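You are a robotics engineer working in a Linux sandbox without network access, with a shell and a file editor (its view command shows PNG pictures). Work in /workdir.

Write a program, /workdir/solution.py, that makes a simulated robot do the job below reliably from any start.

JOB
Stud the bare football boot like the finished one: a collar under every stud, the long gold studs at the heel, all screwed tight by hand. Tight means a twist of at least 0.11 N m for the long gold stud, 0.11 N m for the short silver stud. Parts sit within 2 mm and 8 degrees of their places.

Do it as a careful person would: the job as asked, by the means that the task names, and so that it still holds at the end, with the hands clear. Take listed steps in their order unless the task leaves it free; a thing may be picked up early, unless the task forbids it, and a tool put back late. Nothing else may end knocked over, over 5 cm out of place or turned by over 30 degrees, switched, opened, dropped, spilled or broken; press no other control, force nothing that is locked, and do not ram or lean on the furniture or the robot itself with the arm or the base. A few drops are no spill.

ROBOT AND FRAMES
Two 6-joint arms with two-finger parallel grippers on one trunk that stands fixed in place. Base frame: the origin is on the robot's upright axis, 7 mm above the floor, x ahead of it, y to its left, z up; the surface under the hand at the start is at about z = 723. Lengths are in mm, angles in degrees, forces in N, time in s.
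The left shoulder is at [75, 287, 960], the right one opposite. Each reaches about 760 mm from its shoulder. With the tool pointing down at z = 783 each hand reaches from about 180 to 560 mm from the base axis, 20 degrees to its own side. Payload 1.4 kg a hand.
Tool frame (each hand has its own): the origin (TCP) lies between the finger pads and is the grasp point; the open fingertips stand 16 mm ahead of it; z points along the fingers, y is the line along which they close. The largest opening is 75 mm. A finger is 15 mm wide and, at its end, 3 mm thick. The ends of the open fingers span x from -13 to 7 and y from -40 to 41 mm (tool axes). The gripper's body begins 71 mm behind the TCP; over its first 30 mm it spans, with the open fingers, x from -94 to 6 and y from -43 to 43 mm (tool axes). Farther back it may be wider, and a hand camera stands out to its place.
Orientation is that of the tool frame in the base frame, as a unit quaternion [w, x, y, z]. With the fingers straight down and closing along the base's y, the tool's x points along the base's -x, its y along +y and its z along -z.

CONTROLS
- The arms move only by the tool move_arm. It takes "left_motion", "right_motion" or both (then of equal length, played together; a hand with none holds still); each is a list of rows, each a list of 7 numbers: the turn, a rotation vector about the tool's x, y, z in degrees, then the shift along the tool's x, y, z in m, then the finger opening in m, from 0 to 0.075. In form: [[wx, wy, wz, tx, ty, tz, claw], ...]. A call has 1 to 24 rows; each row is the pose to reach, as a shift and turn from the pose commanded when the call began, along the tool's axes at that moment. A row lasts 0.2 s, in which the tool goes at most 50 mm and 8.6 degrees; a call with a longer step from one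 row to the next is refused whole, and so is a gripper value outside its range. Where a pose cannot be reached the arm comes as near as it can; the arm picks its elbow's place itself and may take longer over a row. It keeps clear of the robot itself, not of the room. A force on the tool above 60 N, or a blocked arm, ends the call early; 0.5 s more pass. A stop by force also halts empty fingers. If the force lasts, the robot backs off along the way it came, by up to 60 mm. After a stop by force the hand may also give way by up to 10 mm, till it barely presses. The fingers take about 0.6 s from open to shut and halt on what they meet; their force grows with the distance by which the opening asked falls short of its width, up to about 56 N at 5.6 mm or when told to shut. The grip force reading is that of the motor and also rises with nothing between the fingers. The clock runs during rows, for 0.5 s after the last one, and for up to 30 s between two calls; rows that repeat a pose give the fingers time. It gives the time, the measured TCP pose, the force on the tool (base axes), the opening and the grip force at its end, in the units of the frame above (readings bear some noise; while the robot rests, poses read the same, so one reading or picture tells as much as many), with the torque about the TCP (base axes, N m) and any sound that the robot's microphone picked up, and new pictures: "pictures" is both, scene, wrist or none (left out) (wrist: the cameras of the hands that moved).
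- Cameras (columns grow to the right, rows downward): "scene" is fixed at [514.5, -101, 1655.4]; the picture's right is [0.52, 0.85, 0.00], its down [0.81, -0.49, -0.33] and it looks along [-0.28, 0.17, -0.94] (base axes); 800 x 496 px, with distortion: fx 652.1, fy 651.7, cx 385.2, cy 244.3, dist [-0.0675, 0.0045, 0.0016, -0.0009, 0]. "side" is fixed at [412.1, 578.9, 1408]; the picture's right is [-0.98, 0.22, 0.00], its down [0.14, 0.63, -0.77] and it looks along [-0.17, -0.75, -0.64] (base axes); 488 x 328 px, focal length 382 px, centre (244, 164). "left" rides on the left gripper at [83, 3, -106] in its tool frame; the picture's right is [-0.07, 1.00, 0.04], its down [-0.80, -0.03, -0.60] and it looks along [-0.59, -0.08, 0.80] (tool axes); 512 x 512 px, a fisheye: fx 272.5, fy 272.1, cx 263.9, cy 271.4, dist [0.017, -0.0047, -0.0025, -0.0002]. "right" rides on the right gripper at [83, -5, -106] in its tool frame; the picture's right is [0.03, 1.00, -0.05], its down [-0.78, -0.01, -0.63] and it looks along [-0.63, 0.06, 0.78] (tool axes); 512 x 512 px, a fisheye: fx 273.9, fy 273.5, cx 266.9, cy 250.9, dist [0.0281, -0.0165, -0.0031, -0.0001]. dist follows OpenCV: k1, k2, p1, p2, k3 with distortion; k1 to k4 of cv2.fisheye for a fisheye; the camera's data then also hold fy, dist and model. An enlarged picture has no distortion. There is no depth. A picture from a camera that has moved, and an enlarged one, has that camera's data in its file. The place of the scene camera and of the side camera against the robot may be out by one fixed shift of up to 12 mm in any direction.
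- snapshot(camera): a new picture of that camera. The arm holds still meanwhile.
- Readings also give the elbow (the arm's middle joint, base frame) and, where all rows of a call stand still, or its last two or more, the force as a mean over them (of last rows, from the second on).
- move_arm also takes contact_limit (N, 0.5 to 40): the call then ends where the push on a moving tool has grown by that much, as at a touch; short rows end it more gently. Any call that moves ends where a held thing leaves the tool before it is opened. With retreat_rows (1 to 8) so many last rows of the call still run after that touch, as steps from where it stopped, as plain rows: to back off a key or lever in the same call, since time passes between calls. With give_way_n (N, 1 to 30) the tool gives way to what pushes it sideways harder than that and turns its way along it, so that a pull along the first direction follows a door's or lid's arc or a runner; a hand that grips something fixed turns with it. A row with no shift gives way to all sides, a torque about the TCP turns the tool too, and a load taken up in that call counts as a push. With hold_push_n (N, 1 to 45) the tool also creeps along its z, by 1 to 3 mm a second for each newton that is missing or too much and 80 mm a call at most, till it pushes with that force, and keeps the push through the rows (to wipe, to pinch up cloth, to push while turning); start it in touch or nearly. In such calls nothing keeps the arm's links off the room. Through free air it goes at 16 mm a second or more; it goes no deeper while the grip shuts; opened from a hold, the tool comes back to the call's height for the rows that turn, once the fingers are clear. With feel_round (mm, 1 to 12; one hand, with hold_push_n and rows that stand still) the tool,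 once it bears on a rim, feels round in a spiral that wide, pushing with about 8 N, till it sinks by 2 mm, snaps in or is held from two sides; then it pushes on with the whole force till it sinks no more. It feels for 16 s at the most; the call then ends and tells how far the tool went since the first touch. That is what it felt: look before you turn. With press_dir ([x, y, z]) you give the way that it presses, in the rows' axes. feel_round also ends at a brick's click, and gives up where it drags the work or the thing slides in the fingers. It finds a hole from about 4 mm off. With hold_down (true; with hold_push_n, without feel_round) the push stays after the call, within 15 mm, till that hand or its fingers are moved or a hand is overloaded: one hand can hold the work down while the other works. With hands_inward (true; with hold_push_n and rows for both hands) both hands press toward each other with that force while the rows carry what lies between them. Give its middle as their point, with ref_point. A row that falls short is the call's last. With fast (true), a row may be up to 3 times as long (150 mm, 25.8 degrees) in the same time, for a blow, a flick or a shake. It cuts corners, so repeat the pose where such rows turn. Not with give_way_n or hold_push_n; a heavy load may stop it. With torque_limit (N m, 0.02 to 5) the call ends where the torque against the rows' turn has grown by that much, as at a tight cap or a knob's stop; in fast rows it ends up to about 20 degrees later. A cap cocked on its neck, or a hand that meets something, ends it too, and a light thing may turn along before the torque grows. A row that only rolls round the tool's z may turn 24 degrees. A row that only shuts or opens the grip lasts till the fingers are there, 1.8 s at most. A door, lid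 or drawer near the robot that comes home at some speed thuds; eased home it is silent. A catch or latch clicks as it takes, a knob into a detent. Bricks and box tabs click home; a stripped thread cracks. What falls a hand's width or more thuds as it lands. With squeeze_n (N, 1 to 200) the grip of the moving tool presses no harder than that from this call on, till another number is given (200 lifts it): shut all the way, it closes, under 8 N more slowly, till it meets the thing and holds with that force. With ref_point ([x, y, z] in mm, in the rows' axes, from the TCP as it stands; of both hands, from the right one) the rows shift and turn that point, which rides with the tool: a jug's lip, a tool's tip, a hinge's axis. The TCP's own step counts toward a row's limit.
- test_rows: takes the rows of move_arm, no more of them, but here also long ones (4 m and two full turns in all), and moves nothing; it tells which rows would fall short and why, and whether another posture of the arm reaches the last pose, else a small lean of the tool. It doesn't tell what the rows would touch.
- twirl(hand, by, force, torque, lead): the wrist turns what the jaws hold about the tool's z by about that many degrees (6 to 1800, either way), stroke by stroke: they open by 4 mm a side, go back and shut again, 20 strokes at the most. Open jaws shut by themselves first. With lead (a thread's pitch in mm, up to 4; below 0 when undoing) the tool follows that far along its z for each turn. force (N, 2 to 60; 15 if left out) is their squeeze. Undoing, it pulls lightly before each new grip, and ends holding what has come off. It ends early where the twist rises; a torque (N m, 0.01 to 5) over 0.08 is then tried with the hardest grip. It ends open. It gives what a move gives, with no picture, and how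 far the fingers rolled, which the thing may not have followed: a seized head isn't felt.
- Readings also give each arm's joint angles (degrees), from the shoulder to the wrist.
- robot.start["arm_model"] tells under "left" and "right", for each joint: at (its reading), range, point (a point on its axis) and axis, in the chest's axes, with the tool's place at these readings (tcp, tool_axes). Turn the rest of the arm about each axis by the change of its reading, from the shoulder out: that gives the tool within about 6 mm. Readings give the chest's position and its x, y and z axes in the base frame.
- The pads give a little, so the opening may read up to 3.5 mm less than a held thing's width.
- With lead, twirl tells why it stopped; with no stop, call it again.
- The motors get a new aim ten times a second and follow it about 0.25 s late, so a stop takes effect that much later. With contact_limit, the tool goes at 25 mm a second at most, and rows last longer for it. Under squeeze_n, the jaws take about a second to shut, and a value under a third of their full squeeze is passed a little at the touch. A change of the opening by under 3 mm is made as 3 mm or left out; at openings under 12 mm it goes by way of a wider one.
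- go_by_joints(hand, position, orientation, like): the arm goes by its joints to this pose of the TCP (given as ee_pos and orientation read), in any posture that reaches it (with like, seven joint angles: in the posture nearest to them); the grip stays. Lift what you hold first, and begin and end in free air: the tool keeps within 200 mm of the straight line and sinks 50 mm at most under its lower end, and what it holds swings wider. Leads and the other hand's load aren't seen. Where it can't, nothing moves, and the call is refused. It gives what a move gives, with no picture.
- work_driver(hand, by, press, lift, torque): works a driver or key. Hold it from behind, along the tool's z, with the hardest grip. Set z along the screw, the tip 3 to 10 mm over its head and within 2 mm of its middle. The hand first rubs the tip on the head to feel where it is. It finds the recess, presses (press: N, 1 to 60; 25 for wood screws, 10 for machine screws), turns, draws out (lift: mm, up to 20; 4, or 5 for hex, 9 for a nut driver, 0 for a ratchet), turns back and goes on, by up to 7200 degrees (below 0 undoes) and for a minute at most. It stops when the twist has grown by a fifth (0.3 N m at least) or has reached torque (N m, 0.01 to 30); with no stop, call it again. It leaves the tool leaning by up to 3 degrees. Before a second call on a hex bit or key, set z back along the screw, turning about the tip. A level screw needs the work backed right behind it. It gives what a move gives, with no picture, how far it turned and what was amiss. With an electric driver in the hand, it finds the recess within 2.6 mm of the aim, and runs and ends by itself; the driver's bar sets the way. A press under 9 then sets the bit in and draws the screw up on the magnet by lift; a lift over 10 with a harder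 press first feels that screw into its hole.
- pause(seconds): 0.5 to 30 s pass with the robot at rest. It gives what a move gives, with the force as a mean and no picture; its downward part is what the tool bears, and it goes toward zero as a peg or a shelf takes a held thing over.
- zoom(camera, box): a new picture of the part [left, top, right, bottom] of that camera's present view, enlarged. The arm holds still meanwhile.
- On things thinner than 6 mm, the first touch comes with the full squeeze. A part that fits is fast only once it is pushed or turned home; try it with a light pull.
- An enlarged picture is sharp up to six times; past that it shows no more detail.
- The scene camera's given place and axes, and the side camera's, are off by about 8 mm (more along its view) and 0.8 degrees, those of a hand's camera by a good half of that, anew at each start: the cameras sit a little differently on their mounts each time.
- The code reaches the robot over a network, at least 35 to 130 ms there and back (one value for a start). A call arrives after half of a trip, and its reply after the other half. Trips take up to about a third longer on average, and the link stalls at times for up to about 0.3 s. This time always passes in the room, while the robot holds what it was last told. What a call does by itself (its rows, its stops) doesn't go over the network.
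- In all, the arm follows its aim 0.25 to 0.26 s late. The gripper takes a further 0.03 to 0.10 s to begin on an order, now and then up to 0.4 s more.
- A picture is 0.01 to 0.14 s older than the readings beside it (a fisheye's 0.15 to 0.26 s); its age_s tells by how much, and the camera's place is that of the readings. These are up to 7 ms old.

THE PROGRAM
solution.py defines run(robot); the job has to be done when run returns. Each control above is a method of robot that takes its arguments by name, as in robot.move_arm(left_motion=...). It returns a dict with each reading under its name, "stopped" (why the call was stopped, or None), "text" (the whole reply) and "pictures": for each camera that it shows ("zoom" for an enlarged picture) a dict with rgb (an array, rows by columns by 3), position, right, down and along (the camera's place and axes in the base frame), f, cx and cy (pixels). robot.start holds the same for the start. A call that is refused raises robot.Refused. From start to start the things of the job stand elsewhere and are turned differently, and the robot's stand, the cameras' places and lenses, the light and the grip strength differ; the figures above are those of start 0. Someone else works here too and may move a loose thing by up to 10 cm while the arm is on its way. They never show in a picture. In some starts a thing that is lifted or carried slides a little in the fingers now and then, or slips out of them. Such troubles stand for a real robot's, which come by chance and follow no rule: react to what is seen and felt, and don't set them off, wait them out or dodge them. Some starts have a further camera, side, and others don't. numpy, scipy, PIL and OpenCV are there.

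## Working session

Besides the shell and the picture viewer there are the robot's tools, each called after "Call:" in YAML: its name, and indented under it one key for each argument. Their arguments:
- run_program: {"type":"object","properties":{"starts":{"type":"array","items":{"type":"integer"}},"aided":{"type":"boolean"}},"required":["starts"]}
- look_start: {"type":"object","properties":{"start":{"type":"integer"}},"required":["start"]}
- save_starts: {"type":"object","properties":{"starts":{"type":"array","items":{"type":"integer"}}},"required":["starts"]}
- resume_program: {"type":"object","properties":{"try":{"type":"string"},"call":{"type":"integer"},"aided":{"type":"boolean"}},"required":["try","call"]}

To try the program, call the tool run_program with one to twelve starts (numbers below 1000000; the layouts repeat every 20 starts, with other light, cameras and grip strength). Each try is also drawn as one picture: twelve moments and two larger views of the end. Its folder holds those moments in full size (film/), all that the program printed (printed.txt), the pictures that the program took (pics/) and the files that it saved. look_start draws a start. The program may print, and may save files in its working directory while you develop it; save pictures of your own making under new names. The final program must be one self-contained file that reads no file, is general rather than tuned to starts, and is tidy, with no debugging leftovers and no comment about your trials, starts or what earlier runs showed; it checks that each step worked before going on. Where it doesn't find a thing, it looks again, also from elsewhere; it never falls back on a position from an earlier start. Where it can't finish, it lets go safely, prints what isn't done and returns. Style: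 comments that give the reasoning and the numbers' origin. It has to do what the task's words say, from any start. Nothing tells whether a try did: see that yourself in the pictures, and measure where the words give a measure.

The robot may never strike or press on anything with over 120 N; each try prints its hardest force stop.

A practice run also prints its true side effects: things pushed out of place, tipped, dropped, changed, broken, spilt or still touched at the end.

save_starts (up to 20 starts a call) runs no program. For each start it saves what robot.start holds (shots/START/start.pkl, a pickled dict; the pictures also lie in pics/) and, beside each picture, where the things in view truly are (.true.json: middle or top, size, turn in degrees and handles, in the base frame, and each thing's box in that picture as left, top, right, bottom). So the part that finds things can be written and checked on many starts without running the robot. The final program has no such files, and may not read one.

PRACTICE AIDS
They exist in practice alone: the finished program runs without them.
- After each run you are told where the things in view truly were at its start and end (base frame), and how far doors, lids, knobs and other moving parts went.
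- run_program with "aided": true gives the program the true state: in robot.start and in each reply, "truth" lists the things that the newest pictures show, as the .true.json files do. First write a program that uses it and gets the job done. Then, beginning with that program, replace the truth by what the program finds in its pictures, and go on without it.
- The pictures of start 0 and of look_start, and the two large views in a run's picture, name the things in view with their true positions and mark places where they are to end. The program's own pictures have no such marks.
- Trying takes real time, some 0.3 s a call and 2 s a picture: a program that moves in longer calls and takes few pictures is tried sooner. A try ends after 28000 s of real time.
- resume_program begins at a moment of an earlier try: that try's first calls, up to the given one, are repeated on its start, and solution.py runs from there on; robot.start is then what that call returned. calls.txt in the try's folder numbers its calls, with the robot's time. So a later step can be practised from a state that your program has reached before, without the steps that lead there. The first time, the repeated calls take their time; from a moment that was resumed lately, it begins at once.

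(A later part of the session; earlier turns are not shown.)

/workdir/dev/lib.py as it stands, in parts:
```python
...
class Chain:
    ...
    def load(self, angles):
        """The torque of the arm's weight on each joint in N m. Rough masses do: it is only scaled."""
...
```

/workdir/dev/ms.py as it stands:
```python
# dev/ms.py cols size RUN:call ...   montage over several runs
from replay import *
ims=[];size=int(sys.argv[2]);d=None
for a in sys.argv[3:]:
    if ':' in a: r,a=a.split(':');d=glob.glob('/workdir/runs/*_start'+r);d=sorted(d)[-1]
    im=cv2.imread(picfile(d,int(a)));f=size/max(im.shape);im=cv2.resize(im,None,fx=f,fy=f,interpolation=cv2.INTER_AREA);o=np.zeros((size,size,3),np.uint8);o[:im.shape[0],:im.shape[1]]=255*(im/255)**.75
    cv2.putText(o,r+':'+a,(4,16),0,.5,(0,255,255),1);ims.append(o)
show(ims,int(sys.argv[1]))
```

View /tmp/m.png

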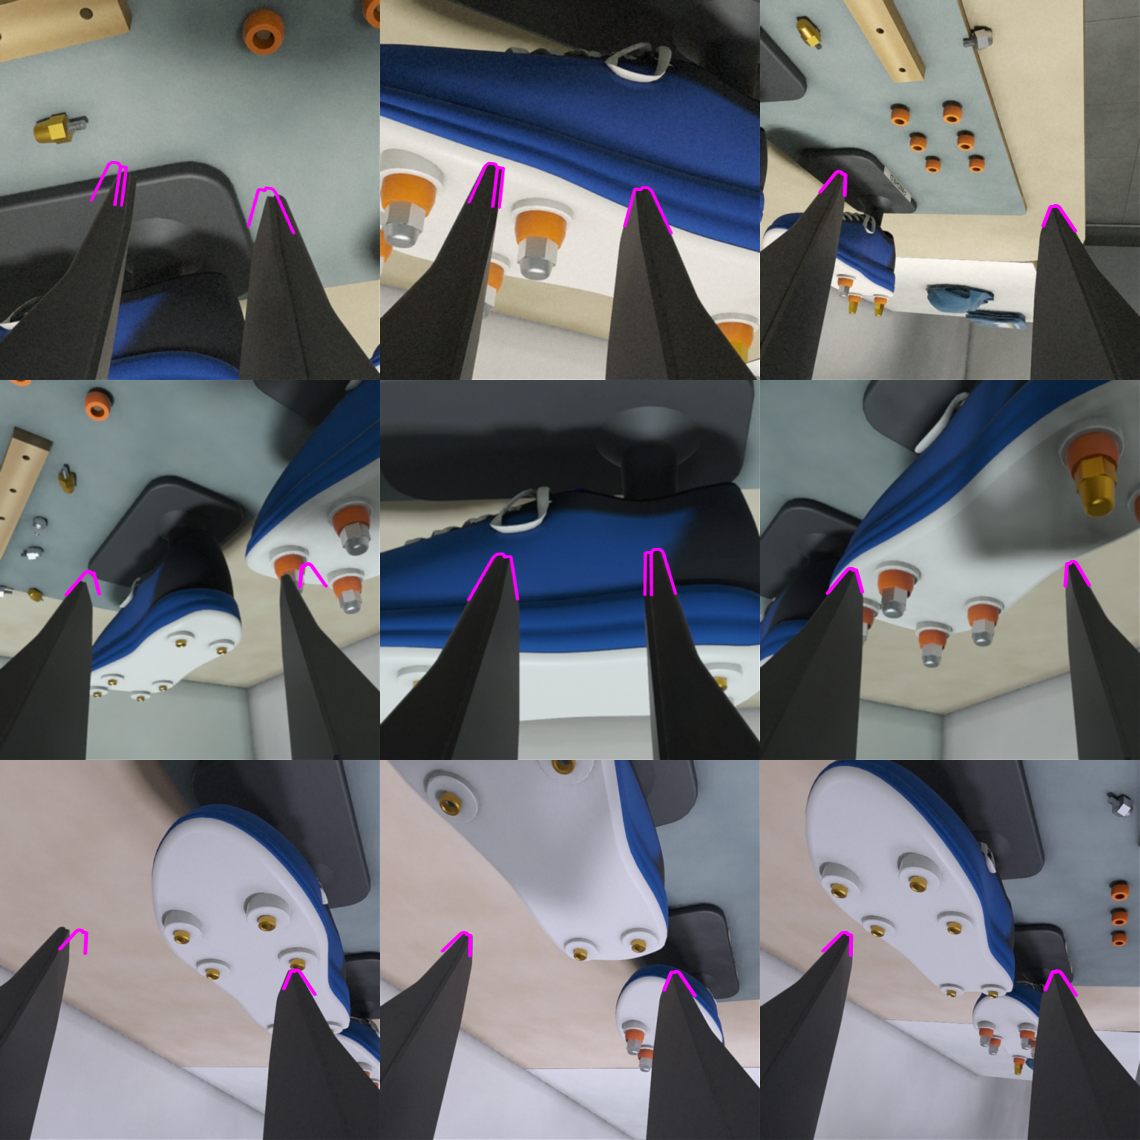

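```bash
cd /workdir && cat /tmp/mkds.log; for s in 20 21 24 28; do echo == $s; grep -B4 -m1 -E "(trouble|SETBACK) the board" runs/018_start$s/trace.txt | sed -E 's/ +/ /g' | cut -c1-150; done; cat runs/018*/trace.txt | awk '$2=="look"{n[$5]++;s[$5]+=$3;if($3==0)z[$5]++;if($3==1)o[$5]++}END{for(k=0;k<25;k++)if(n[k])printf "%d:%d/%.1f/%d/%d ",k,n[k],s[k]/n[k],z[k],o[k]}'
```

```text
== 20
[1003] settle 1 [-0.4 -0.45 0.44 0.02 0.05 0.23]
[1004] closed 12.98 17.10 [ 0.47 0.66 -0.17 0.08 -0.04 -0.25]
[1005] resting -89.96 0.04 127 16 right [58, 54, 63, 68, 72]
[1005] aside [ -91. -340. -6.92] 100.00
[1008] SETBACK the board is not where it was
== 21
[140] examine collar 41.65 [1.34 4.16 0.57] [-0.31 0.95 -0.06] [-0. 0.02 1. ]
[140] grasp right collar [-51.41 66.66 9.54] cost 0.17 gap 33 yaw 60.00 tilt 42.00 True
[143] look 0 of 3 [ 0. 0. 0. -0. -0. -0.]
[143] examine collar 39.05 [ 0.2 -0.18 -0.06] [-0. 0.02 1. ] [0.01 0.01 1. ]
[145] SETBACK the board is not where it was
== 24
[697] examine collar 39.10 [-0.27 -0.77 0.8 ] [0.4 0.91 0.08] [0.01 0.01 1. ]
[697] grasp right collar [-51.32 67.69 9.59] cost 0.22 gap 33 yaw 50.00 tilt 42.00 True
[700] look 1 of 4 [-0.62 -1.1 -1.27 -0.21 0.16 -0.06]
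[700] examine collar 23.25 [ 2.8 4.63 -5.11] [0.01 0.01 1. ] [-0.03 -0.05 1. ]
[702] SETBACK the board is not where it was
== 28
[766] aside [-91. 180. 1.85] 80.00
[770] look 0 of 0 [0. 0. 0. 0. 0. 0.]
[771] settle 1 [ 2.23 -0.35 0.14 0.33 0.96 -0.27]
[773] grasp left long gold stud [-92.14 187.31 7.34] cost 8.57 gap 29 yaw -99.73 tilt -27.00 True
[776] SETBACK the board is not where it was
0:7/3.6/2/0 1:26/4.3/3/1 2:71/3.8/2/4 3:112/5.4/2/1 4:187/6.1/0/5 5:211/6.7/0/2 6:200/7.1/0/1 7:73/8.3/0/1 8:56/9.7/0/0 9:35/9.1/0/0 10:7/6.6/0/0 11:4/7.8/0/0 
```

```bash
cd /workdir && dev/tr 018_start21 0 180 'settle|found scene (long|short)' | cut -c1-130 | head -48; dev/py dev/ms.py 4 330 20:1008 21:145 24:702 28:776
```

```text
[8] STEP 0 collar time 4.90
[36] SURVEY right 8 scale 97.48 board [383.15 18.76 734.42 -.17 .27 -2.54] eye [.79 .73 -3.12 .39 -.08 -.23] fr [.48 1.28 1.05 1.1
[59] found scene collar [-88.51 117.93 4.88] [.01 .01 -1.] 34.80
[59] found scene collar [-88.55 64.37 4.86] [. .01 -1.] 34.80
[59] found scene collar [-35.18 117.76 4.87] [.01 .01 -1.] 32.80
[59] found scene collar [-88.57 11.02 4.87] [. .01 -1.] 30.45
[59] found scene collar [-35.2 64.21 4.86] [.01 .01 -1.] 28.45
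[59] found scene collar [-35.29 10.81 4.85] [.01 .01 -1.] 24.45
[59] grasp right collar [-35.29 10.81 4.85] cost 102.73 gap 33 yaw 10.00 tilt 42.00 False
[63] look 4 of 4 [.03 -.5 -.77 -.26 .12 -.08]
[63] examine collar 39.55 [-17.75 2.32 4.57] [.01 .01 -1.] [.03 .01 1.]
[63] grasp right collar [-53.04 13.14 9.43] cost .16 gap 33 yaw 50.00 tilt 42.00 True
[66] look 2 of 4 [-.77 -.3 .21 -.07 .04 .03]
[66] examine collar 15.50 [-.66 -2.58 -1.02] [.03 .01 1.] [-.59 -.81 -.03]
[66] grasp right collar [-53.69 10.56 8.41] cost 101.70 gap 33 yaw 53.65 tilt 15.00 False
[69] look 4 of 3 [.01 -.32 .11 .06 .07 .06]
[69] examine collar 40.65 [2.01 2.92 1.05] [-.59 -.81 -.03] [.02 .02 1.]
[69] grasp right collar [-51.68 13.47 9.46] cost .15 gap 33 yaw 50.00 tilt 42.00 True
[72] look 3 of 4 [.35 -.77 .15 -.07 -.03 -.15]
[72] examine collar 37.20 [-.11 -.06 -.05] [.02 .02 1.] [.01 .01 1.]
[75] look 2 of 4 [-.03 .3 .53 .06 -.03 .01]
[79] look 2 of 4 [.2 -.29 .43 -.01 -.02 .]
[86] closed 16.82 20.90 [1.03 -.51 -.26 .46 .58 -.38]
[87] bring 0 collar hold 42.94 run 14 corner [.23 . 4.76]
[90] look 9 of 4 [-.62 .15 .32 -.02 -.04 .05]
[90] held [24.7 19.89 20.7] [1.89 .04 .24 -.38 -.65] gap 16.82
[90] off [-5.76 -2.16 36.39]
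[93] look 8 of 3 [-.2 .24 .29 .05 -.02 .06]
[93] held [24.35 20.44 20.7] [.12 .03 .03 -.03 -.13] gap 16.82
[93] off [.61 1.08 5.88]
[97] look 8 of 3 [-.04 .13 -. .03 -. -.03]
[97] held [24.35 17.64 3.7] [-.05 .01 . .04 .05] gap 16.82
[97] off [-.12 -.02 4.33]
[98] down [-.27 .23 -1.]
[101] look 10 of 3 [-.22 -.35 -.83 -.05 .08 -.04]
[101] held [19.85 7.35 10.24] [.2 -.02 -.02 -.02 -.15] gap 16.82
[101] off [-3.47 -.41 2.7]
[108] look 9 of 3 [.51 -.05 .64 .03 -.11 -.01]
[108] held [24.2 19.59 20.57] [-.11 .02 .02 .02 .02] gap 16.82
[108] off [.19 -.07 4.92]
[109] down [.14 -.38 -1.09]
[112] look 9 of 3 [-.31 .32 -.5 -.02 .05 .06]
[112] held [21.85 5.52 2.93] [.21 -. -.02 -.09 .] gap 16.82
[112] off [.98 -.27 3.]
[121] look 10 of 3 [.29 -.18 .66 .01 -.1 -.03]
[121] held [24.35 20.02 3.27] [-.26 . .03 -.1 .1] gap 16.82
[121] off [-.23 -.14 5.09]
[125] look 10 of 3 [-.07 -.05 .02 .02 . -.05]
```

View /tmp/m.png

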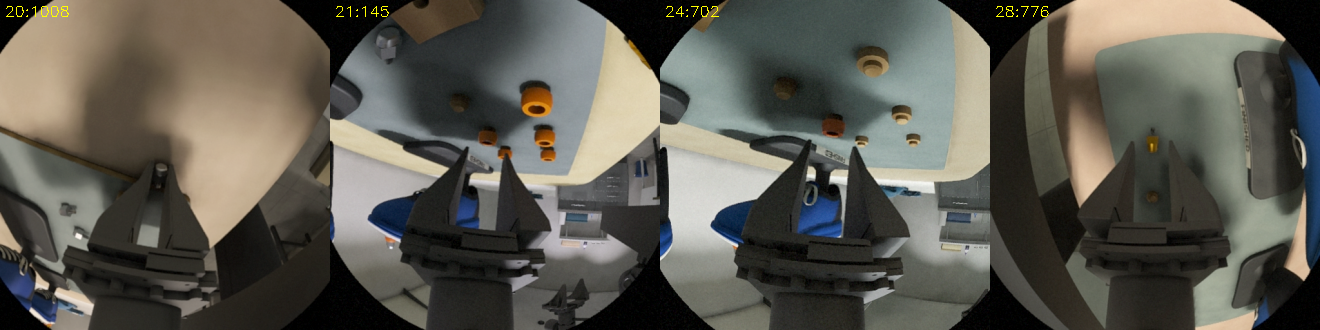

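```bash
cd /workdir && cat > dev/st.py <<'E'
# per run: tries per placing, in-hand shift
import sys,re,glob,numpy as np
num=lambda s:[float(x) for x in re.findall(r'-?\d+\.?\d*(?:e-?\d+)?',s)]
for d in sorted(glob.glob(f'/workdir/runs/{sys.argv[1]}_*')):
    o=[];first=0
    for l in open(d+'/trace.txt'):
        w=l.split()
        if w[1]=='bring': o.append([w[2]+w[3][0],0,0]);first=1
        if w[1]=='held' and first: o[-1][2]=num(l.split(']')[2])[0];first=0
        if w[1]=='down': o[-1][1]+=1
    print(d[-2:],' '.join('%s%d(%.1f)'%tuple(x) for x in o))
E
dev/py dev/st.py 018; cat /tmp/mkds.log; grep -n -E "snapshot|zoom" runs/018_start21/calls.txt | awk -F'[: ]' '$2<46{printf $2" "}'; dev/py dev/ms.py 2 600 21:8 41
```

```text
20 0c1(1.2) 3c1(0.6) 1c1(0.9) 2c1(0.6) 4c1(0.8) 5c1(0.5) 0l1(1.0) 3l1(0.9) 1s1(-0.2) 2s0(0.0) 2s1(-0.2) 4s1(0.8) 5s1(1.0)
21 0c3(1.9) 3c0(0.0) 3c0(0.0) 1c0(0.0)
22 0c1(0.5) 3c1(0.8) 1c1(0.6) 2c1(0.9) 4c1(1.1)
23 0c1(0.6) 1c2(0.7) 3c1(0.5) 2c1(2.0) 4c1(1.0) 5c1(0.7) 0l1(1.3) 1s1(-0.1) 3l1(1.0) 2s1(-0.4) 4s1(0.9) 5s1(0.8)
24 0c1(1.1) 1c1(1.9) 3c1(2.1) 2c1(1.9) 4c1(1.6)
25 0c1(0.8) 1c1(0.6) 2c1(0.8) 3c1(0.3) 4c1(0.5) 5c2(1.0) 5c1(0.2) 0l1(0.8) 1s1(0.5) 1s1(0.6) 2s5(0.3)
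26 
27 
28 0c1(0.9) 1c1(0.9) 3c1(1.0) 2c1(1.2) 4c1(0.7) 5c1(1.2) 0l1(2.0) 1s1(0.5) 2s1(0.3)
29 0c1(0.8) 1c1(1.2) 2c2(1.2) 3c1(1.1) 5c1(1.6) 4c1(1.9) 0l1(0.8) 1s1(0.4) 2s1(-0.9) 3l1(1.6) 5s1(1.2) 4s0(0.1)
30 0c1(0.6) 1c1(0.6) 2c1(0.4) 3c1(0.9) 4c1(0.6) 5c1(1.2) 0l1(-0.6) 1s1(-0.6) 1s1(0.2) 1s1(0.3)
31 
5 7 11 12 14 15 17 18 20 21 23 24 26 27 29 30 32 33 35 36 39 40 41 42 43 44 45 
```

View /tmp/m.png

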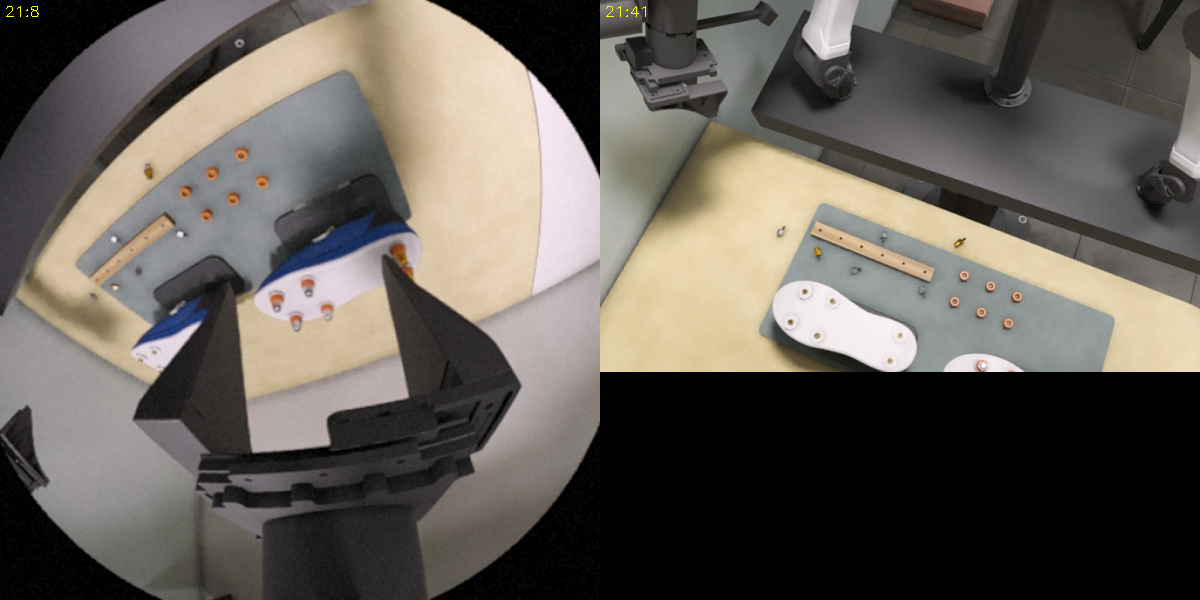

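```bash
cd /workdir && for s in 25 30; do echo == $s; grep -B15 -m1 -E "SETBACK a short silver stud is not on" runs/018_start$s/trace.txt | grep -vE "settle" | sed -E 's/ +/ /g; s/\[ /[/g; s/ \]/]/g; s/([ [-])0\./\1./g' | cut -c1-130; done; grep -E " (pull|turned) " runs/018*/trace.txt | sed -E 's/runs.018_start//; s/.trace.txt//; s/ +/ /g; s/\[ /[/g; s/ \]/]/g; s/([ [-])0\./\1./g' | paste - - | awk '{print $1,$3,$4,$5,$6,"pull",$11,$NF}' | paste - - 
```

```text
== 25
[596] held [27.8 22.31 23.2] [-.15 -.04 -.05 .06 .22] gap 12.58
[596] off [-.07 -1.14 8.9]
[600] look 9 of 5 [-.21 -.11 -.36 -.01 .03 .01]
[600] held [30.65 26.05 26.05] [.1 .07 .06 -.04 -.24] gap 12.58
[600] off [-.06 .22 5.64]
[600] fitted collar 30.25 [-.05 .16 -.37] [.45 -.07] free [-.18 .17 -.35]
[601] down [-.05 .85 -1.19]
[602] turned [-.51 .65 -1.98] 12.58
[603] pull [-.11 -. 2.58 -.05 .42 .05] 12.58
[604] stroke 13 42.00 67.81
[608] look 9 of 7 [.55 . .92 .13 .01 -.13]
[608] fitted short 43.10 [-.33 .13 12.4] [-.26 -.03] free [-.98 .13 12.56]
[612] closed 15.50 height 12.40 True 882.30
[612] SETBACK a short silver stud is not on its socket
== 30
[590] pull [-1.53 -.1 3.04 -.03 .32 .12] 11.18
[591] stroke 13 48.00 67.21
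[595] look 10 of 6 [-.47 .54 -.82 -.02 .23 .11]
[595] fitted short 49.35 [-.06 .2 11.53] [-.05 -.27] free [-.21 .2 11.55]
[599] closed 13.04 height 11.53 True 815.50
[600] ran [-1.08 1.17 -2.57 .09 .53 .7] 12.84 .06
[608] closed 12.84 height 11.26 True 832.90
[609] ran [-.17 .27 -.38 .02 .04 .37] 12.63 .08
[612] closed 12.63 height 10.99 True 845.50
[613] ran [-.85 .64 -.53 . .15 .63] 11.18 .09
[617] closed 15.63 height 10.73 True 858.50
[617] SETBACK a short silver stud is not on its socket
20:[377] [.34 .46 -.05] 12.98 pull 1.69 12.98	20:[654] [-.56 .29 -.27] 12.98 pull 1.51 12.98
20:[857] [-1.29 1.27 -.44] 12.98 pull 1.75 12.98	20:[1103] [-.73 2.91 -.52] 11.40 pull 1.2 11.40
20:[1318] [.14 1.65 -.45] 12.98 pull 1.77 12.98	20:[1550] [.06 -.44 -.58] 11.01 pull 1.64 11.01
23:[372] [.2 .59 -1.27] 13.10 pull 1.65 13.10	23:[520] [-1.72 1.26 -1.26] 11.28 pull 2.39 11.08
23:[701] [-.19 .56 -1.25] 12.89 pull 1.6 12.89	23:[933] [-.89 1.09 -1.71] 12.89 pull 1.73 12.89
23:[1112] [.2 -.2 -1.03] 13.10 pull 1.31 13.10	23:[1292] [.24 .21 -1.4] 12.89 pull 1.23 12.89
25:[437] [-.88 .47 -2.45] 12.58 pull 2.41 12.58	25:[602] [-.51 .65 -1.98] 12.58 pull 2.58 12.58
25:[706] [7.35 -1.76 10.39] 12.58 pull 3.29 12.58	25:[716] [-2.02 .42 1.02 -.01 pull pull 10.87
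25:[822] [-.69 -.69 .74 -.25 pull pull 10.87	25:[950] [1.77 3.75 3.68] 12.58 pull 7. 12.58
25:[985] [2.58 3.3 3.52] 12.58 pull 6.93 12.58	25:[1025] [-1.09 1.99 -.53] 12.58 pull 7.13 12.58
25:[1053] [.62 2.32 -.86] 12.58 pull 6.98 12.58	25:[1067] [-1.6 -.07 -1.81] 12.58 pull 2.2 12.58
28:[315] [.28 .81 -.98] 12.77 pull 1.62 12.77	28:[519] [-.41 1.22 -.97] 12.77 pull 1.81 12.77
28:[950] [-.23 .04 -1.01] 12.77 pull 1.65 12.77	29:[385] [-.65 .96 -1.19] 12.71 pull .49 12.71
29:[588] [-2.11 1.39 -1.19] 11.03 pull 1.42 11.03	29:[795] [-2.13 1.68 -1.34] 11.42 pull .75 11.42
29:[997] [-.18 .77 -.47] 12.71 pull .4 12.71	29:[1189] [.3 .34 -.15] 11.42 pull .87 11.42
29:[1198] [-.17 -.5 .8 -.25 pull pull 11.03	29:[1326] [-2.07 -.69 .63 -.25 pull turned 10.97
30:[372] [-3.11 .73 1.55 .18 pull turned 11.18	30:[590] [-1.53 -.1 3.04 -.03 pull turned 12.63
30:[677] [-.99 -.37 3.75 -.15 pull pull 11.18	30:[748] [-.15 -.21 .44 -.04 pull turned 12.63
30:[958] [-.23 -.17 5.81 -.04 pull  12.63	
```

```bash
cd /workdir && cat > dev/lg.py <<'E'
# dev/lg.py RUN from to : calls with force, width
import pickle,sys,numpy as np
L=pickle.load(open(f'/workdir/runs/{sys.argv[1]}/log.pkl','rb'))
for i in range(int(sys.argv[2]),int(sys.argv[3])+1):
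    n,kw,d,_=L[i]
    if n!='move_arm': continue
    h='left' if 'left_motion' in kw else 'right';print(i,len(kw[h+'_motion']),'t',d['time'],'F',*np.round(d[h+'_contact_force']).astype(int),'w',d[h+'_grip_width'],d[h+'_grip_force'],'q',*np.round(np.array(d[h+'_joint angles'])[[0,1,3,4,5,6]],1))
E
dev/py dev/lg.py 018_start25 601 613; dev/tr 018_start25 604 612; dev/py dev/lg.py 018_start30 612 618; dev/tr 018_start30 613 617;  dev/tr 018_start25 690 730 held; dev/py dev/lg.py 018_start25 704 708;  dev/py dev/ms.py 4 330 25:600 607 608 30:595
```

```text
601 7 t 865.4 F -1 1 1 w 12.5 25.0 q -14.9 21.4 106.4 5.7 49.4 -30.6
602 15 t 869.0 F -1 -1 2 w 12.5 25.4 q 3.6 14.6 118.6 -10.8 111.6 20.3
603 6 t 870.9 F 2 -1 -4 w 12.5 25.9 q 3.6 14.4 117.9 -9.4 111.5 20.3
604 1 t 871.7 F 0 -1 -4 w 12.5 25.6 q 3.5 14.4 117.9 -9.5 111.5 20.3
605 1 t 873.0 F -1 0 -2 w 29.4 0.1 q 3.5 14.4 117.9 -9.5 111.5 20.3
606 17 t 877.0 F -9 4 -1 w 29.4 0.0 q -12.3 35.0 76.2 46.4 51.8 -59.7
609 2 t 878.4 F -3 1 -2 w 29.4 0.2 q -12.3 35.6 76.2 46.5 51.8 -59.2
610 2 t 879.4 F -1 0 -2 w 29.4 0.0 q -12.3 35.4 76.1 46.5 51.8 -59.6
611 2 t 880.5 F -3 0 -2 w 29.4 0.2 q -12.3 35.4 76.2 46.5 51.8 -59.4
612 1 t 882.3 F -3 0 0 w 15.4 13.4 q -12.3 35.4 76.2 46.5 51.8 -59.4
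613 1 t 883.3 F -4 2 -2 w 29.4 0.2 q -12.3 35.4 76.2 46.5 51.8 -59.4
[604] stroke 13 42.00 67.81
[608] look 9 of 7 [.55 . .92 .13 .01 -.13]
[608] fitted short 43.10 [-.33 .13 12.4] [-.26 -.03] free [-.98 .13 12.56]
[611] settle 3 [-.01 -.25 1.58 -.64 -.04 .47]
[612] closed 15.50 height 12.40 True 882.30
[612] SETBACK a short silver stud is not on its socket
[612] STEP 1 short silver stud time 882.30
612 1 t 845.5 F -4 0 -1 w 12.2 10.5 q 8.4 57.1 40.2 59.3 42.7 -59.5
613 21 t 850.3 F -12 -10 0 w 10.8 22.1 q 28.1 56.5 41.5 58.4 131.5 62.1
614 1 t 851.2 F -13 -9 -4 w 28.8 0.1 q 28.1 56.7 40.7 59.7 131.5 62.5
615 21 t 856.0 F 6 1 2 w 28.8 0.1 q 8.4 57.8 39.1 60.1 42.9 -59.4
616 1 t 857.7 F -4 1 1 w 15.1 7.8 q 8.4 57.8 39.5 59.8 42.9 -59.6
617 1 t 858.5 F -4 0 0 w 15.1 8.4 q 8.4 57.8 39.5 59.8 42.9 -59.6
618 1 t 859.4 F 8 1 2 w 29.2 0.1 q 8.4 57.9 39.4 59.9 42.9 -59.6
[613] ran [-.85 .64 -.53 . .15 .63] 11.18 .09
[615] settle 0 [.08 .12 .97 -.38 -.09 .04]
[617] closed 15.63 height 10.73 True 858.50
[617] SETBACK a short silver stud is not on its socket
[617] STEP 1 short silver stud time 858.50
[691] look 9 of 5 [.03 -.03 -.07 -. -.01 -.01]
[691] off [3.22 -5.12 13.99]
[694] look 10 of 5 [.13 -.06 .04 -.01 -.03 -.]
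[694] off [3.13 -5.13 14.07]
[697] look 9 of 5 [-.05 .03 -.02 . -.01 .]
[697] off [2.58 -5.3 14.02]
[700] look 9 of 5 [-.15 .28 -.05 . .01 .05]
[700] off [2.54 -5.37 14.06]
[703] look 9 of 5 [.3 -.23 .13 -.03 -.04 -.02]
[703] off [3.21 -5.08 14.02]
[704] fitted collar 15.10 [.04 .37 -.51] [-1.03 -.01] free [-1.98 .35 -.27]
[705] down [6.74 -7.41 10.64]
[706] turned [7.35 -1.76 10.39] 12.58
[707] pull [.33 -.36 3.29 -.1 .17 -.11] 12.58
[708] stroke 13 42.00 67.80
[712] look 8 of 8 [.36 -.19 .59 .06 .08 -.1]
[712] fitted short .35 [-.06 -5.81 19.05] [1.22 2.93] free [1.36 -5.89 18.94]
[714] settle 2 [-.16 -.27 .26 .09 .07 -.45]
[715] closed 11.07 height 23.74 False 1024.60
[716] pull [-2.02 .42 1.02 -.01 .45 .06] 10.87
704 6 t 1005.7 F -2 1 0 w 12.5 24.7 q -14.9 19.9 107.6 2.1 49.0 -31.1
705 10 t 1008.3 F -6 2 3 w 12.5 24.7 q -14.9 20.6 107.5 1.1 48.3 -31.1
706 15 t 1012.0 F -2 0 4 w 12.5 24.7 q 4.6 14.7 117.7 -12.5 115.1 17.1
707 6 t 1013.8 F 2 -1 -3 w 12.5 25.4 q 4.6 14.5 117.0 -11.4 115.2 17.1
708 1 t 1014.6 F 1 -1 -1 w 12.5 25.1 q 4.5 14.5 117.1 -11.5 115.2 17.1
```

View /tmp/m.png

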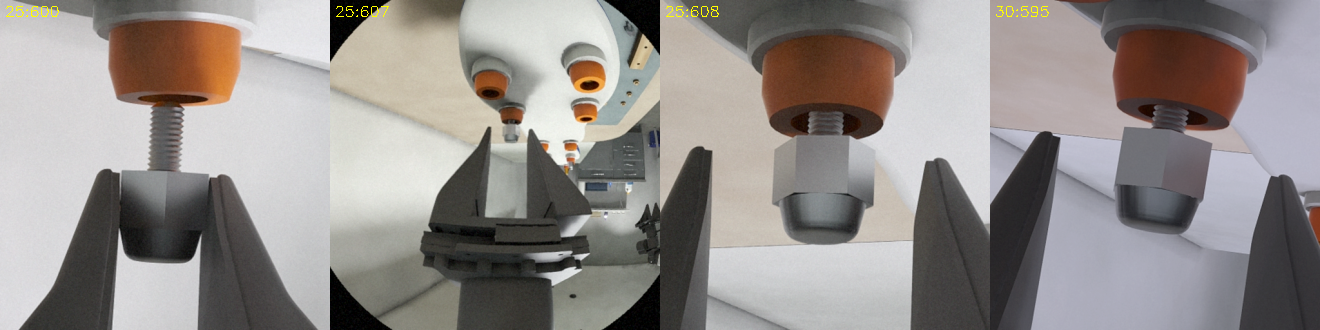

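```bash
cd /workdir && C='s/runs.018_start//; s/.trace.txt//; s/ +/ /g; s/\[ /[/g; s/ \]/]/g; s/([ [-])0\./\1./g'; grep -B2 BALK runs/018*/trace.txt | grep -v '^--' | sed -E "$C" | cut -c1-260; echo; grep -E -B1 "SETBACK the fingers did not get down" runs/018*/trace.txt | grep settle | sed -E "$C"; cat > /tmp/a.py <<'E'
import sys,re,glob,numpy as np,collections
num=lambda s:[float(x) for x in re.findall(r'-?\d+\.?\d*(?:e-?\d+)?',s)]
D=collections.defaultdict(list)
for d in sorted(glob.glob(f'/workdir/runs/018_*')):
    key=None
    for l in open(d+'/trace.txt'):
        w=l.split()
        if w[1]=='grasp': key=(w[3]=='collar',num(l.split('[')[2])[2]>8,round(float(w[-2])))
        if w[1]=='settle': last=num(l.split('[')[2])[2]
        if key and ((w[1]=='closed' and 'height' not in l) or 'get down' in l): D[key].append(round(last,1));key=None
for k in sorted(D): print(k,D[k][:22])
E
dev/py /tmp/a.py
```

```text
28-[636] closed 10.89 height 8.56 False 1027.80
28-[648] tighten .31 [(0.12, np.float64(10.9)), (0.25, np.float64(10.9)), (0.26, np.float64(10.9)), (0.26, np.float64(10.9)), (0.36, np.float64(11.3)), (0.43, np.float64(11.3)), (0.43, np.float64(11.3)), (0.41, np.float64(11.7))] 12 .12
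28:[649] BALK [20.32 23.38 98.38 16.61 88.97 -5.62] ["right hand out of reach, approached as far as the arm can: row 1 (row 1: the arm can't take that pose from this posture; short by .0 mm and 4.0 degrees)", "right joints allow a turn about the tool's z of: [
28-[1067] closed 10.89 height 8.43 False 1808.70
28-[1078] tighten .32 [(0.15, np.float64(10.9)), (0.21, np.float64(10.9)), (0.28, np.float64(10.9)), (0.29, np.float64(10.9)), (0.37, np.float64(11.3)), (0.4, np.float64(11.3)), (0.44, np.float64(11.3)), (0.41, np.float64(11.7))] 11 .12
28:[1079] BALK [13.45 18.08 109.61 4.92 84.15 -9.52] ["right hand out of reach, approached as far as the arm can: row 1 (row 1: the arm can't take that pose from this posture; short by .0 mm and 3.0 degrees)", "right joints allow a turn about the tool's z of: 
29-[1378] settle 0 [1.14 .04 -1.07 .13 -.1 .07]
29-[1379] closed 11.42 height 10.12 True 2127.30
29:[1381] BALK [3.73 27.57 87.11 81.61 132.4 106.58] ["right joints allow a turn about the tool's z of: [10.0, -230.0]", 'stopped in row 15 (right hand): the held thing left the tool; the commanded pose is now the measured one']
29-[1400] stroke 19 42.00 88.55
29-[1405] look 10 of 6 [-.79 -1.11 1.21 -.23 .64 -.53]
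29:[1414] BALK [-22.17 28.59 83.92 89.13 48.15 -110.17] ['right hand out of reach, approached as far as the arm can: row 1 (row 1: joint 4 at its end (1 is at the shoulder); short by 9.0 mm and 3.0 degrees)', "right joints allow a turn about the tool's z of: [

23-[829] settle 9 [-1.96 -.3 -.32 .81 1.14 -1.31]
23-[869] settle 9 [1.54 2.41 .23 -.35 -.24 2.67]
24-[412] settle 9 [1.73 1. 1.61 .06 -1.01 .34]
29-[1466] settle 9 [-4.03 -21.74 -2.58 -3.89 .67 1.91]
29-[1519] settle 9 [-3.17 -20.92 -3.32 -3.57 1.06 1.36]
29-[1570] settle 9 [-2.2 -19.08 -2.4 -3.74 1.81 1.99]
29-[1616] settle 9 [-2.56 1.16 .13 .54 .38 1.4]
30-[853] settle 9 [2.37 .6 -.54 .05 -.46 -.9]
(False, False, -32) [0.3, 0.1, 0.1, -0.1, 0.1, -0.4, 0.2, 0.0, -0.4, -1.0, -0.2, -0.4, 0.3, 0.0, -0.1, 0.1, 0.2, 0.2, -0.5]
(False, False, -27) [-0.1]
(False, False, -22) [-0.3, -0.2, 0.4]
(False, False, 0) [0.1, -0.1, 0.4, -0.2, -0.3, 0.1, -0.3, 0.1, -0.2, -0.7]
(False, False, 15) [-0.2, -0.3, 0.2, -1.0, -0.3, 0.2, 0.1, 0.1, -0.4, -0.5]
(False, False, 30) [-0.4, -0.2, 0.2, -0.3, -0.3]
(False, False, 44) [-0.6, -0.6, -1.1]
(False, True, -32) [0.1, 0.4, 0.1, 0.3]
(False, True, 30) [0.2, 0.1]
(False, True, 42) [-0.3, -1.2, -0.7]
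(True, False, 42) [0.5]
(True, True, 42) [-0.1, -0.4, -0.4, -0.5, 0.3, -0.6, 0.3, -0.4, 0.2, 0.0, 0.2, 0.3, -0.6, 0.1, 0.2, -0.5, -0.5, -0.1, 0.3, 0.4, -0.1, 1.6]
```

```bash
cd /workdir && cat > /tmp/a.py <<'E'
import pickle,sys,numpy as np
L=pickle.load(open(f'/workdir/runs/018_start29/log.pkl','rb'))
for i in (1381,1414,1415):
    n,kw,d,_=L[i];print(i,n,[l for l in d['text'].split('\n') if not l.startswith(('time','left','chest','right_c','right_m','right_el'))])
print(L[0][2]['arm_model']['right']['range'])
E
dev/py /tmp/a.py; dev/py dev/lg.py 018_start29 1377 1386;  dev/py dev/lg.py 018_start29 1401 1420; dev/tr 018_start29 1400 1470 found
```

```text
1381 move_arm ['right_ee_pos: [403.1, -359.1, 926.5]', 'right_orientation: [0.218, 0.691, 0.615, -0.313]', 'right_grip_width: 0.0', 'right_grip_force: 19.9', 'right_joint angles: [3.6, 27.6, 0.0, 87.1, 81.6, 132.4, 106.6]', "right joints allow a turn about the tool's z of: [10.0, -230.0]", 'stopped in row 15 (right hand): the held thing left the tool; the commanded pose is now the measured one']
1414 move_arm ['right_ee_pos: [392.8, -348.5, 938.2]', 'right_orientation: [0.25, -0.589, 0.706, 0.302]', 'right_grip_width: 30.0', 'right_grip_force: 0.1', 'right_joint angles: [-22.1, 28.6, 0.0, 83.9, 89.1, 48.2, -110.2]', 'right hand out of reach, approached as far as the arm can: row 1 (row 1: joint 4 at its end (1 is at the shoulder); short by 9.0 mm and 3.0 degrees)', "right joints allow a turn about the tool's z of: [20.0, 0.0]"]
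1415 go_by_joints ['right_ee_pos: [392.8, -348.0, 938.1]', 'right_orientation: [0.251, -0.589, 0.706, 0.301]', 'right_grip_width: 30.0', 'right_grip_force: 0.0', 'right_joint angles: [-22.1, 28.3, 0.0, 84.4, 88.6, 48.0, -110.0]']
[[-148.0, 173.0], [-88.0, 118.0], [0.0, 0.0], [2.0, 175.0], [-88.0, 88.0], [2.0, 178.0], [-118.0, 118.0]]
1377 16 t 2121.3 F 2 2 -1 w 30.7 0.0 q -8.4 -4.7 129.7 17.1 90.0 1.8
1378 16 t 2125.1 F -4 4 -1 w 30.7 0.2 q -21.7 27.7 86.4 81.5 48.4 -106.3
1379 1 t 2127.3 F -7 4 0 w 11.6 13.4 q -21.6 27.8 86.3 82.5 48.5 -106.4
1380 16 t 2131.1 F 3 -1 2 w 12.9 12.9 q -8.5 -4.4 129.7 17.1 89.6 0.8
1381 17 t 2135.1 F 3 1 1 w 0.0 19.9 q 3.6 27.6 87.1 81.6 132.4 106.6
1382 1 t 2136.0 F 4 0 1 w 30.0 0.1 q 3.6 27.6 87.1 81.4 132.5 106.2
1383 18 t 2140.3 F 1 2 0 w 30.0 0.1 q -49.8 -27.6 109.2 68.2 89.9 0.0
1401 16 t 2153.2 F -2 0 -1 w 30.0 0.1 q -37.2 -4.2 101.6 75.7 70.3 -51.1
1402 16 t 2157.0 F -2 1 -1 w 30.0 0.0 q -23.0 20.6 94.0 83.2 48.8 -108.4
1403 7 t 2159.0 F 0 -1 1 w 30.0 0.1 q -22.2 24.5 89.3 83.1 47.9 -107.4
1406 5 t 2160.9 F -5 4 1 w 30.0 0.1 q -22.2 25.3 88.4 84.5 47.9 -109.8
1407 2 t 2161.9 F -6 3 0 w 30.0 0.0 q -22.2 25.9 87.6 85.3 47.9 -109.9
1408 2 t 2162.8 F -6 2 0 w 30.0 0.1 q -22.2 26.2 87.2 85.8 47.9 -110.0
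1409 2 t 2163.8 F -6 2 0 w 30.0 0.0 q -22.2 26.6 86.7 86.3 47.9 -110.0
1410 2 t 2164.8 F -5 2 1 w 30.0 0.0 q -22.1 26.8 86.3 86.7 47.9 -110.0
1411 2 t 2165.8 F -6 1 1 w 30.0 0.0 q -22.1 27.6 85.3 87.7 47.9 -110.1
1412 2 t 2166.8 F -5 2 -1 w 30.0 0.0 q -22.1 28.0 84.8 88.4 48.0 -110.9
1413 5 t 2168.4 F -1 -1 4 w 30.0 0.2 q -22.1 28.5 84.0 89.0 48.0 -110.1
1414 2 t 2169.2 F -4 1 4 w 30.0 0.1 q -22.1 28.6 83.9 89.1 48.2 -110.2
1416 16 t 2173.8 F 3 -2 2 w 30.0 0.1 q -36.8 -2.7 99.2 76.5 70.7 -50.5
1417 16 t 2177.6 F 2 0 2 w 30.0 0.1 q -49.5 -29.1 110.7 67.9 90.4 0.8
[1400] stroke 19 42.00 88.55
[1405] look 10 of 6 [-.79 -1.11 1.21 -.23 .64 -.53]
[1414] BALK [-22.17 28.59 83.92 89.13 48.15 -110.17] ['right hand out of reach, approached as far as the arm can: row 1 (row 1: joint 4 at its end (1 is at the shoulder);
[1415] SETBACK the right arm did not get to its aim: out of reach
[1415] STEP 5 short silver stud time 2170.00
[1434] stroke 19 42.00 88.60
[1439] look 12 of 6 [-1.3 -1.25 1.31 -.08 .65 -.42]
[1453] settle 13 [-1.79 -7.89 -1.79 -1.53 .07 .85]
[1456] look 12 of 7 [-3.93 1.84 -.06 .4 .34 .01]
[1466] settle 9 [-4.03 -21.74 -2.58 -3.89 .67 1.91]
[1466] SETBACK the fingers did not get down to their place
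[1466] STEP 5 short silver stud time 2246.90
```

```bash
cd /workdir && dev/tr 018_start29 1325 1380 'found|held' | tail -22; dev/py dev/lg.py 018_start29 1440 1460; dev/py dev/ms.py 4 330 29:1404 1405 1438 1455
```

```text
[1325] closed 11.03 height 10.92 False 2048.50
[1326] pull [-2.07 -.69 .63 -.25 .49 .15] 11.03
[1363] tighten None [(0.05, np.float64(11.0)), (0.08, np.float64(11.0)), (0.07, np.float64(11.0)), (0.05, np.float64(11.0)), (0.06, np.float64(11.0)), (0.04, np.float64(1
[1366] settle 0 [.62 -1.06 -.71 .07 -.09 .03]
[1367] closed 11.42 height 10.92 True 2090.50
[1369] ran [-3.63 -2.04 .23 -.53 .83 .35] 11.42 .09
[1372] settle 0 [.56 -.75 -.24 -.02 .08 .02]
[1373] closed 11.42 height 10.52 True 2108.80
[1375] ran [-3.64 -2.53 -.27 -.51 .72 .36] 11.42 .07
[1378] settle 0 [1.14 .04 -1.07 .13 -.1 .07]
[1379] closed 11.42 height 10.12 True 2127.30
1440 6 t 2199.4 F 1 -3 4 w 29.7 0.0 q -22.0 23.1 92.2 81.6 48.5 -105.8
1441 6 t 2201.1 F 2 -3 4 w 29.7 0.0 q -22.0 23.1 92.2 81.6 48.5 -105.9
1442 6 t 2202.9 F 3 -3 5 w 29.7 0.0 q -22.0 23.1 92.2 81.5 48.5 -105.9
1443 6 t 2204.7 F 0 -3 4 w 29.7 0.1 q -22.0 23.2 92.2 81.5 48.5 -105.9
1444 6 t 2206.5 F -1 0 3 w 29.7 0.0 q -22.0 23.2 92.2 81.5 48.4 -105.9
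1445 6 t 2208.3 F 1 -3 4 w 29.7 0.0 q -22.0 23.1 92.2 81.5 48.4 -106.0
1446 6 t 2210.1 F 1 -2 3 w 29.7 0.0 q -22.0 23.1 92.2 81.5 48.4 -106.0
1447 6 t 2211.9 F 2 -2 4 w 29.7 0.1 q -22.0 23.1 92.2 81.4 48.4 -106.1
1448 6 t 2213.6 F 0 -1 4 w 29.7 0.0 q -22.0 23.2 92.2 81.5 48.4 -106.4
1449 6 t 2215.4 F 0 -2 3 w 29.7 0.0 q -22.0 23.1 92.2 81.4 48.4 -106.2
1450 6 t 2217.2 F -2 -1 2 w 29.7 0.0 q -22.0 23.2 92.2 81.4 48.4 -106.3
1451 6 t 2219.0 F 0 -1 4 w 29.7 0.0 q -22.0 23.1 92.2 81.3 48.4 -106.1
1452 6 t 2220.8 F -2 0 2 w 29.7 0.1 q -22.0 23.2 92.2 81.4 48.4 -106.4
1453 6 t 2222.6 F 0 -4 5 w 29.7 0.1 q -22.0 23.1 92.3 81.2 48.3 -106.2
1454 10 t 2225.2 F -11 1 3 w 29.7 0.0 q -21.8 25.7 88.5 84.4 48.4 -106.3
1457 7 t 2227.4 F -1 -2 6 w 29.4 0.1 q -21.7 25.4 89.5 83.4 48.4 -103.5
1458 8 t 2229.6 F -1 -3 5 w 29.4 0.0 q -21.7 25.3 90.1 82.9 48.3 -104.0
1459 8 t 2231.8 F 0 -3 4 w 29.4 0.0 q -21.7 25.3 90.1 82.8 48.3 -104.1
1460 8 t 2234.0 F 0 -3 5 w 29.4 0.0 q -21.7 25.3 90.1 82.8 48.3 -104.3
```

View /tmp/m.png

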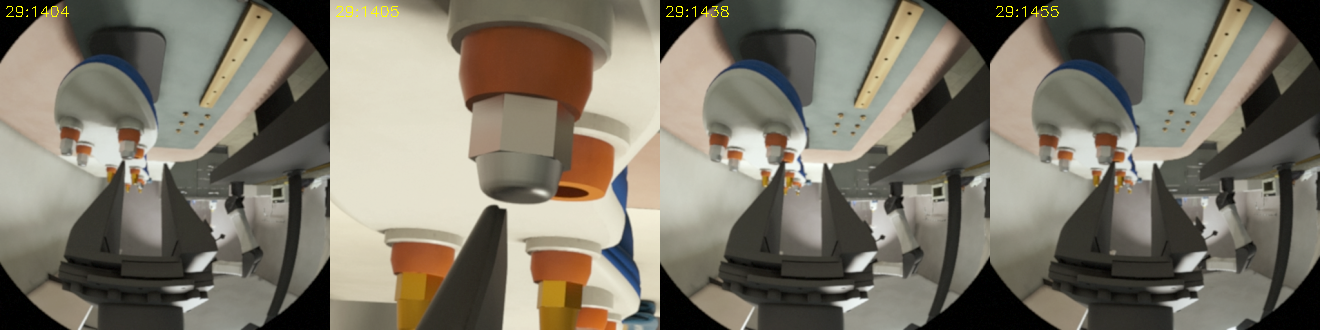

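```bash
cd /workdir && cat > dev/sk.py <<'E'
# strokes summary: dev/sk.py RUN
import sys,re,glob,numpy as np,pickle
num=lambda s:[float(x) for x in re.findall(r'-?\d+\.?\d*(?:e-?\d+)?',s)]
for d in sorted(glob.glob(f'/workdir/runs/{sys.argv[1]}*')):
    S=[];L=pickle.load(open(d+'/log.pkl','rb'))
    for l in open(d+'/trace.txt'):
        w=l.split();k=int(w[0][1:-1])
        if w[1]=='STEP': sock=w[2]
        if w[1]=='stroke': S.append([f'{k} s{sock} n{w[2]} h{w[3][:2]}',[],[],[]])
        if S and w[1]=='ran': h='left' if 'left_motion' in L[k][1] else 'right';S[-1][1].append(num(l.split('[')[2])[:3]);S[-1][3].append(L[k][2][h+'_contact_force'])
        if S and w[1]=='fitted' and w[2]!='collar': S[-1][2].append(num(l.split('[')[2])[1])
    for n,r,f,F in S:
        if r: print(d[-2:],n,'ran',len(r),np.round(r[0],1),np.round(r[-1],1),'F',np.mean(F,0).round(),'side',np.abs(f).max())
E
dev/py dev/sk.py 018 | sed -E 's/ +/ /g; s/\[ /[/g'; cat /tmp/mkds.log
```

```text
20 379 s0 n12 h42 ran 20 [-0.1 0.7 1.8] [-1.4 1.5 1.4] F [-5. -6. 0.] side 0.44
20 656 s3 n13 h42 ran 19 [-1.4 0.5 -1.4] [-1. 0.7 0.1] F [-4. -7. 0.] side 0.66
20 859 s1 n13 h42 ran 19 [-0.5 1.2 -0.3] [-0.3 1.2 -0.4] F [-4. -5. 0.] side 0.31
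20 1105 s2 n13 h42 ran 19 [-0.2 3.7 -0.7] [-0.7 4.1 -0.2] F [-3. -3. -0.] side 0.87
20 1320 s4 n19 h42 ran 13 [-0.6 0.3 1.4] [-0.8 1.2 0.5] F [-4. -3. -0.] side 0.97
20 1552 s5 n19 h42 ran 13 [-0.3 1. -1.3] [0.1 0.7 -0.8] F [-2. -2. -0.] side 0.91
23 374 s0 n13 h42 ran 16 [-1. 1.1 0.3] [-1.3 2. -0.3] F [-6. -5. 0.] side 0.73
23 522 s1 n13 h42 ran 16 [-0.7 1.7 -1. ] [-1. 1.6 -0.5] F [-4. -2. 0.] side 0.34
23 703 s3 n13 h42 ran 17 [0.1 -0.3 0.6] [1.5 -1.4 -0.2] F [-2. -2. 0.] side 0.75
23 935 s2 n13 h42 ran 15 [-1.3 1.8 -0.1] [-0.4 1.1 -0.4] F [-4. -2. 0.] side 0.37
23 1114 s4 n19 h42 ran 11 [0.3 -1.1 0.3] [0.4 -0.5 -0.4] F [-4. -3. 0.] side 0.47
23 1294 s5 n19 h42 ran 11 [0.1 0.7 -1.7] [0.7 0.2 -0.8] F [-5. -2. -0.] side 0.52
25 439 s0 n13 h42 ran 16 [-1.7 0.6 -1.3] [2. -1.8 -1.4] F [-6. -4. 0.] side 0.28
25 708 s1 n13 h42 ran 12 [-1.1 0.5 -1.2] [-1. -3. -1.8] F [-6. -3. 0.] side 5.81
25 1069 s2 n13 h42 ran 13 [-0.7 -0.7 -0.1] [0.1 -0.5 -1.2] F [-5. -1. 0.] side 1.18
28 317 s0 n13 h42 ran 17 [0.3 0.7 2.8] [-0.6 0.9 -1. ] F [-5. -6. -0.] side 0.39
28 521 s1 n13 h42 ran 17 [-0.7 1.4 1. ] [-0.7 1. -0.6] F [-4. -4. 0.] side 0.26
28 952 s2 n13 h48 ran 17 [-1. 1.6 -0.3] [0.3 1.1 -0.6] F [-4. -3. 0.] side 0.42
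29 387 s0 n13 h42 ran 15 [-1.3 2.2 0.7] [-1.8 1.8 -0.6] F [-3. -3. 0.] side 0.55
29 590 s1 n13 h42 ran 16 [-1.4 2.4 -1.2] [-0.7 3. -0.1] F [-5. -2. 0.] side 0.26
29 797 s2 n13 h42 ran 15 [-1. -1.3 0.3] [-0.6 0.1 -0.9] F [-4. -2. 0.] side 1.18
29 999 s3 n19 h36 ran 11 [-3.1 1.8 0.9] [-1.9 1.4 -0.9] F [-4. -2. 0.] side 1.46
29 1191 s5 n19 h42 ran 8 [-3.1 0.8 0.8] [-3.6 -2.5 -0.3] F [-5. -1. -0.] side 4.36
30 373 s0 n7 h42 ran 29 [-1.6 0.3 -0.9] [-0.1 -0.3 -1.5] F [-3. -3. 1.] side 1.03
30 591 s1 n13 h48 ran 3 [-1.1 1.2 -2.6] [-0.8 0.6 -0.5] F [-7. -6. -0.] side 0.2
30 678 s1 n13 h48 ran 4 [-0.2 1.2 -0.8] [-0.3 1.7 -2.2] F [-1. -1. 1.] side 4.88
/workdir/runs/018_start27 RuntimeError('too many setbacks')
/workdir/runs/018_start27 188 242 243
```

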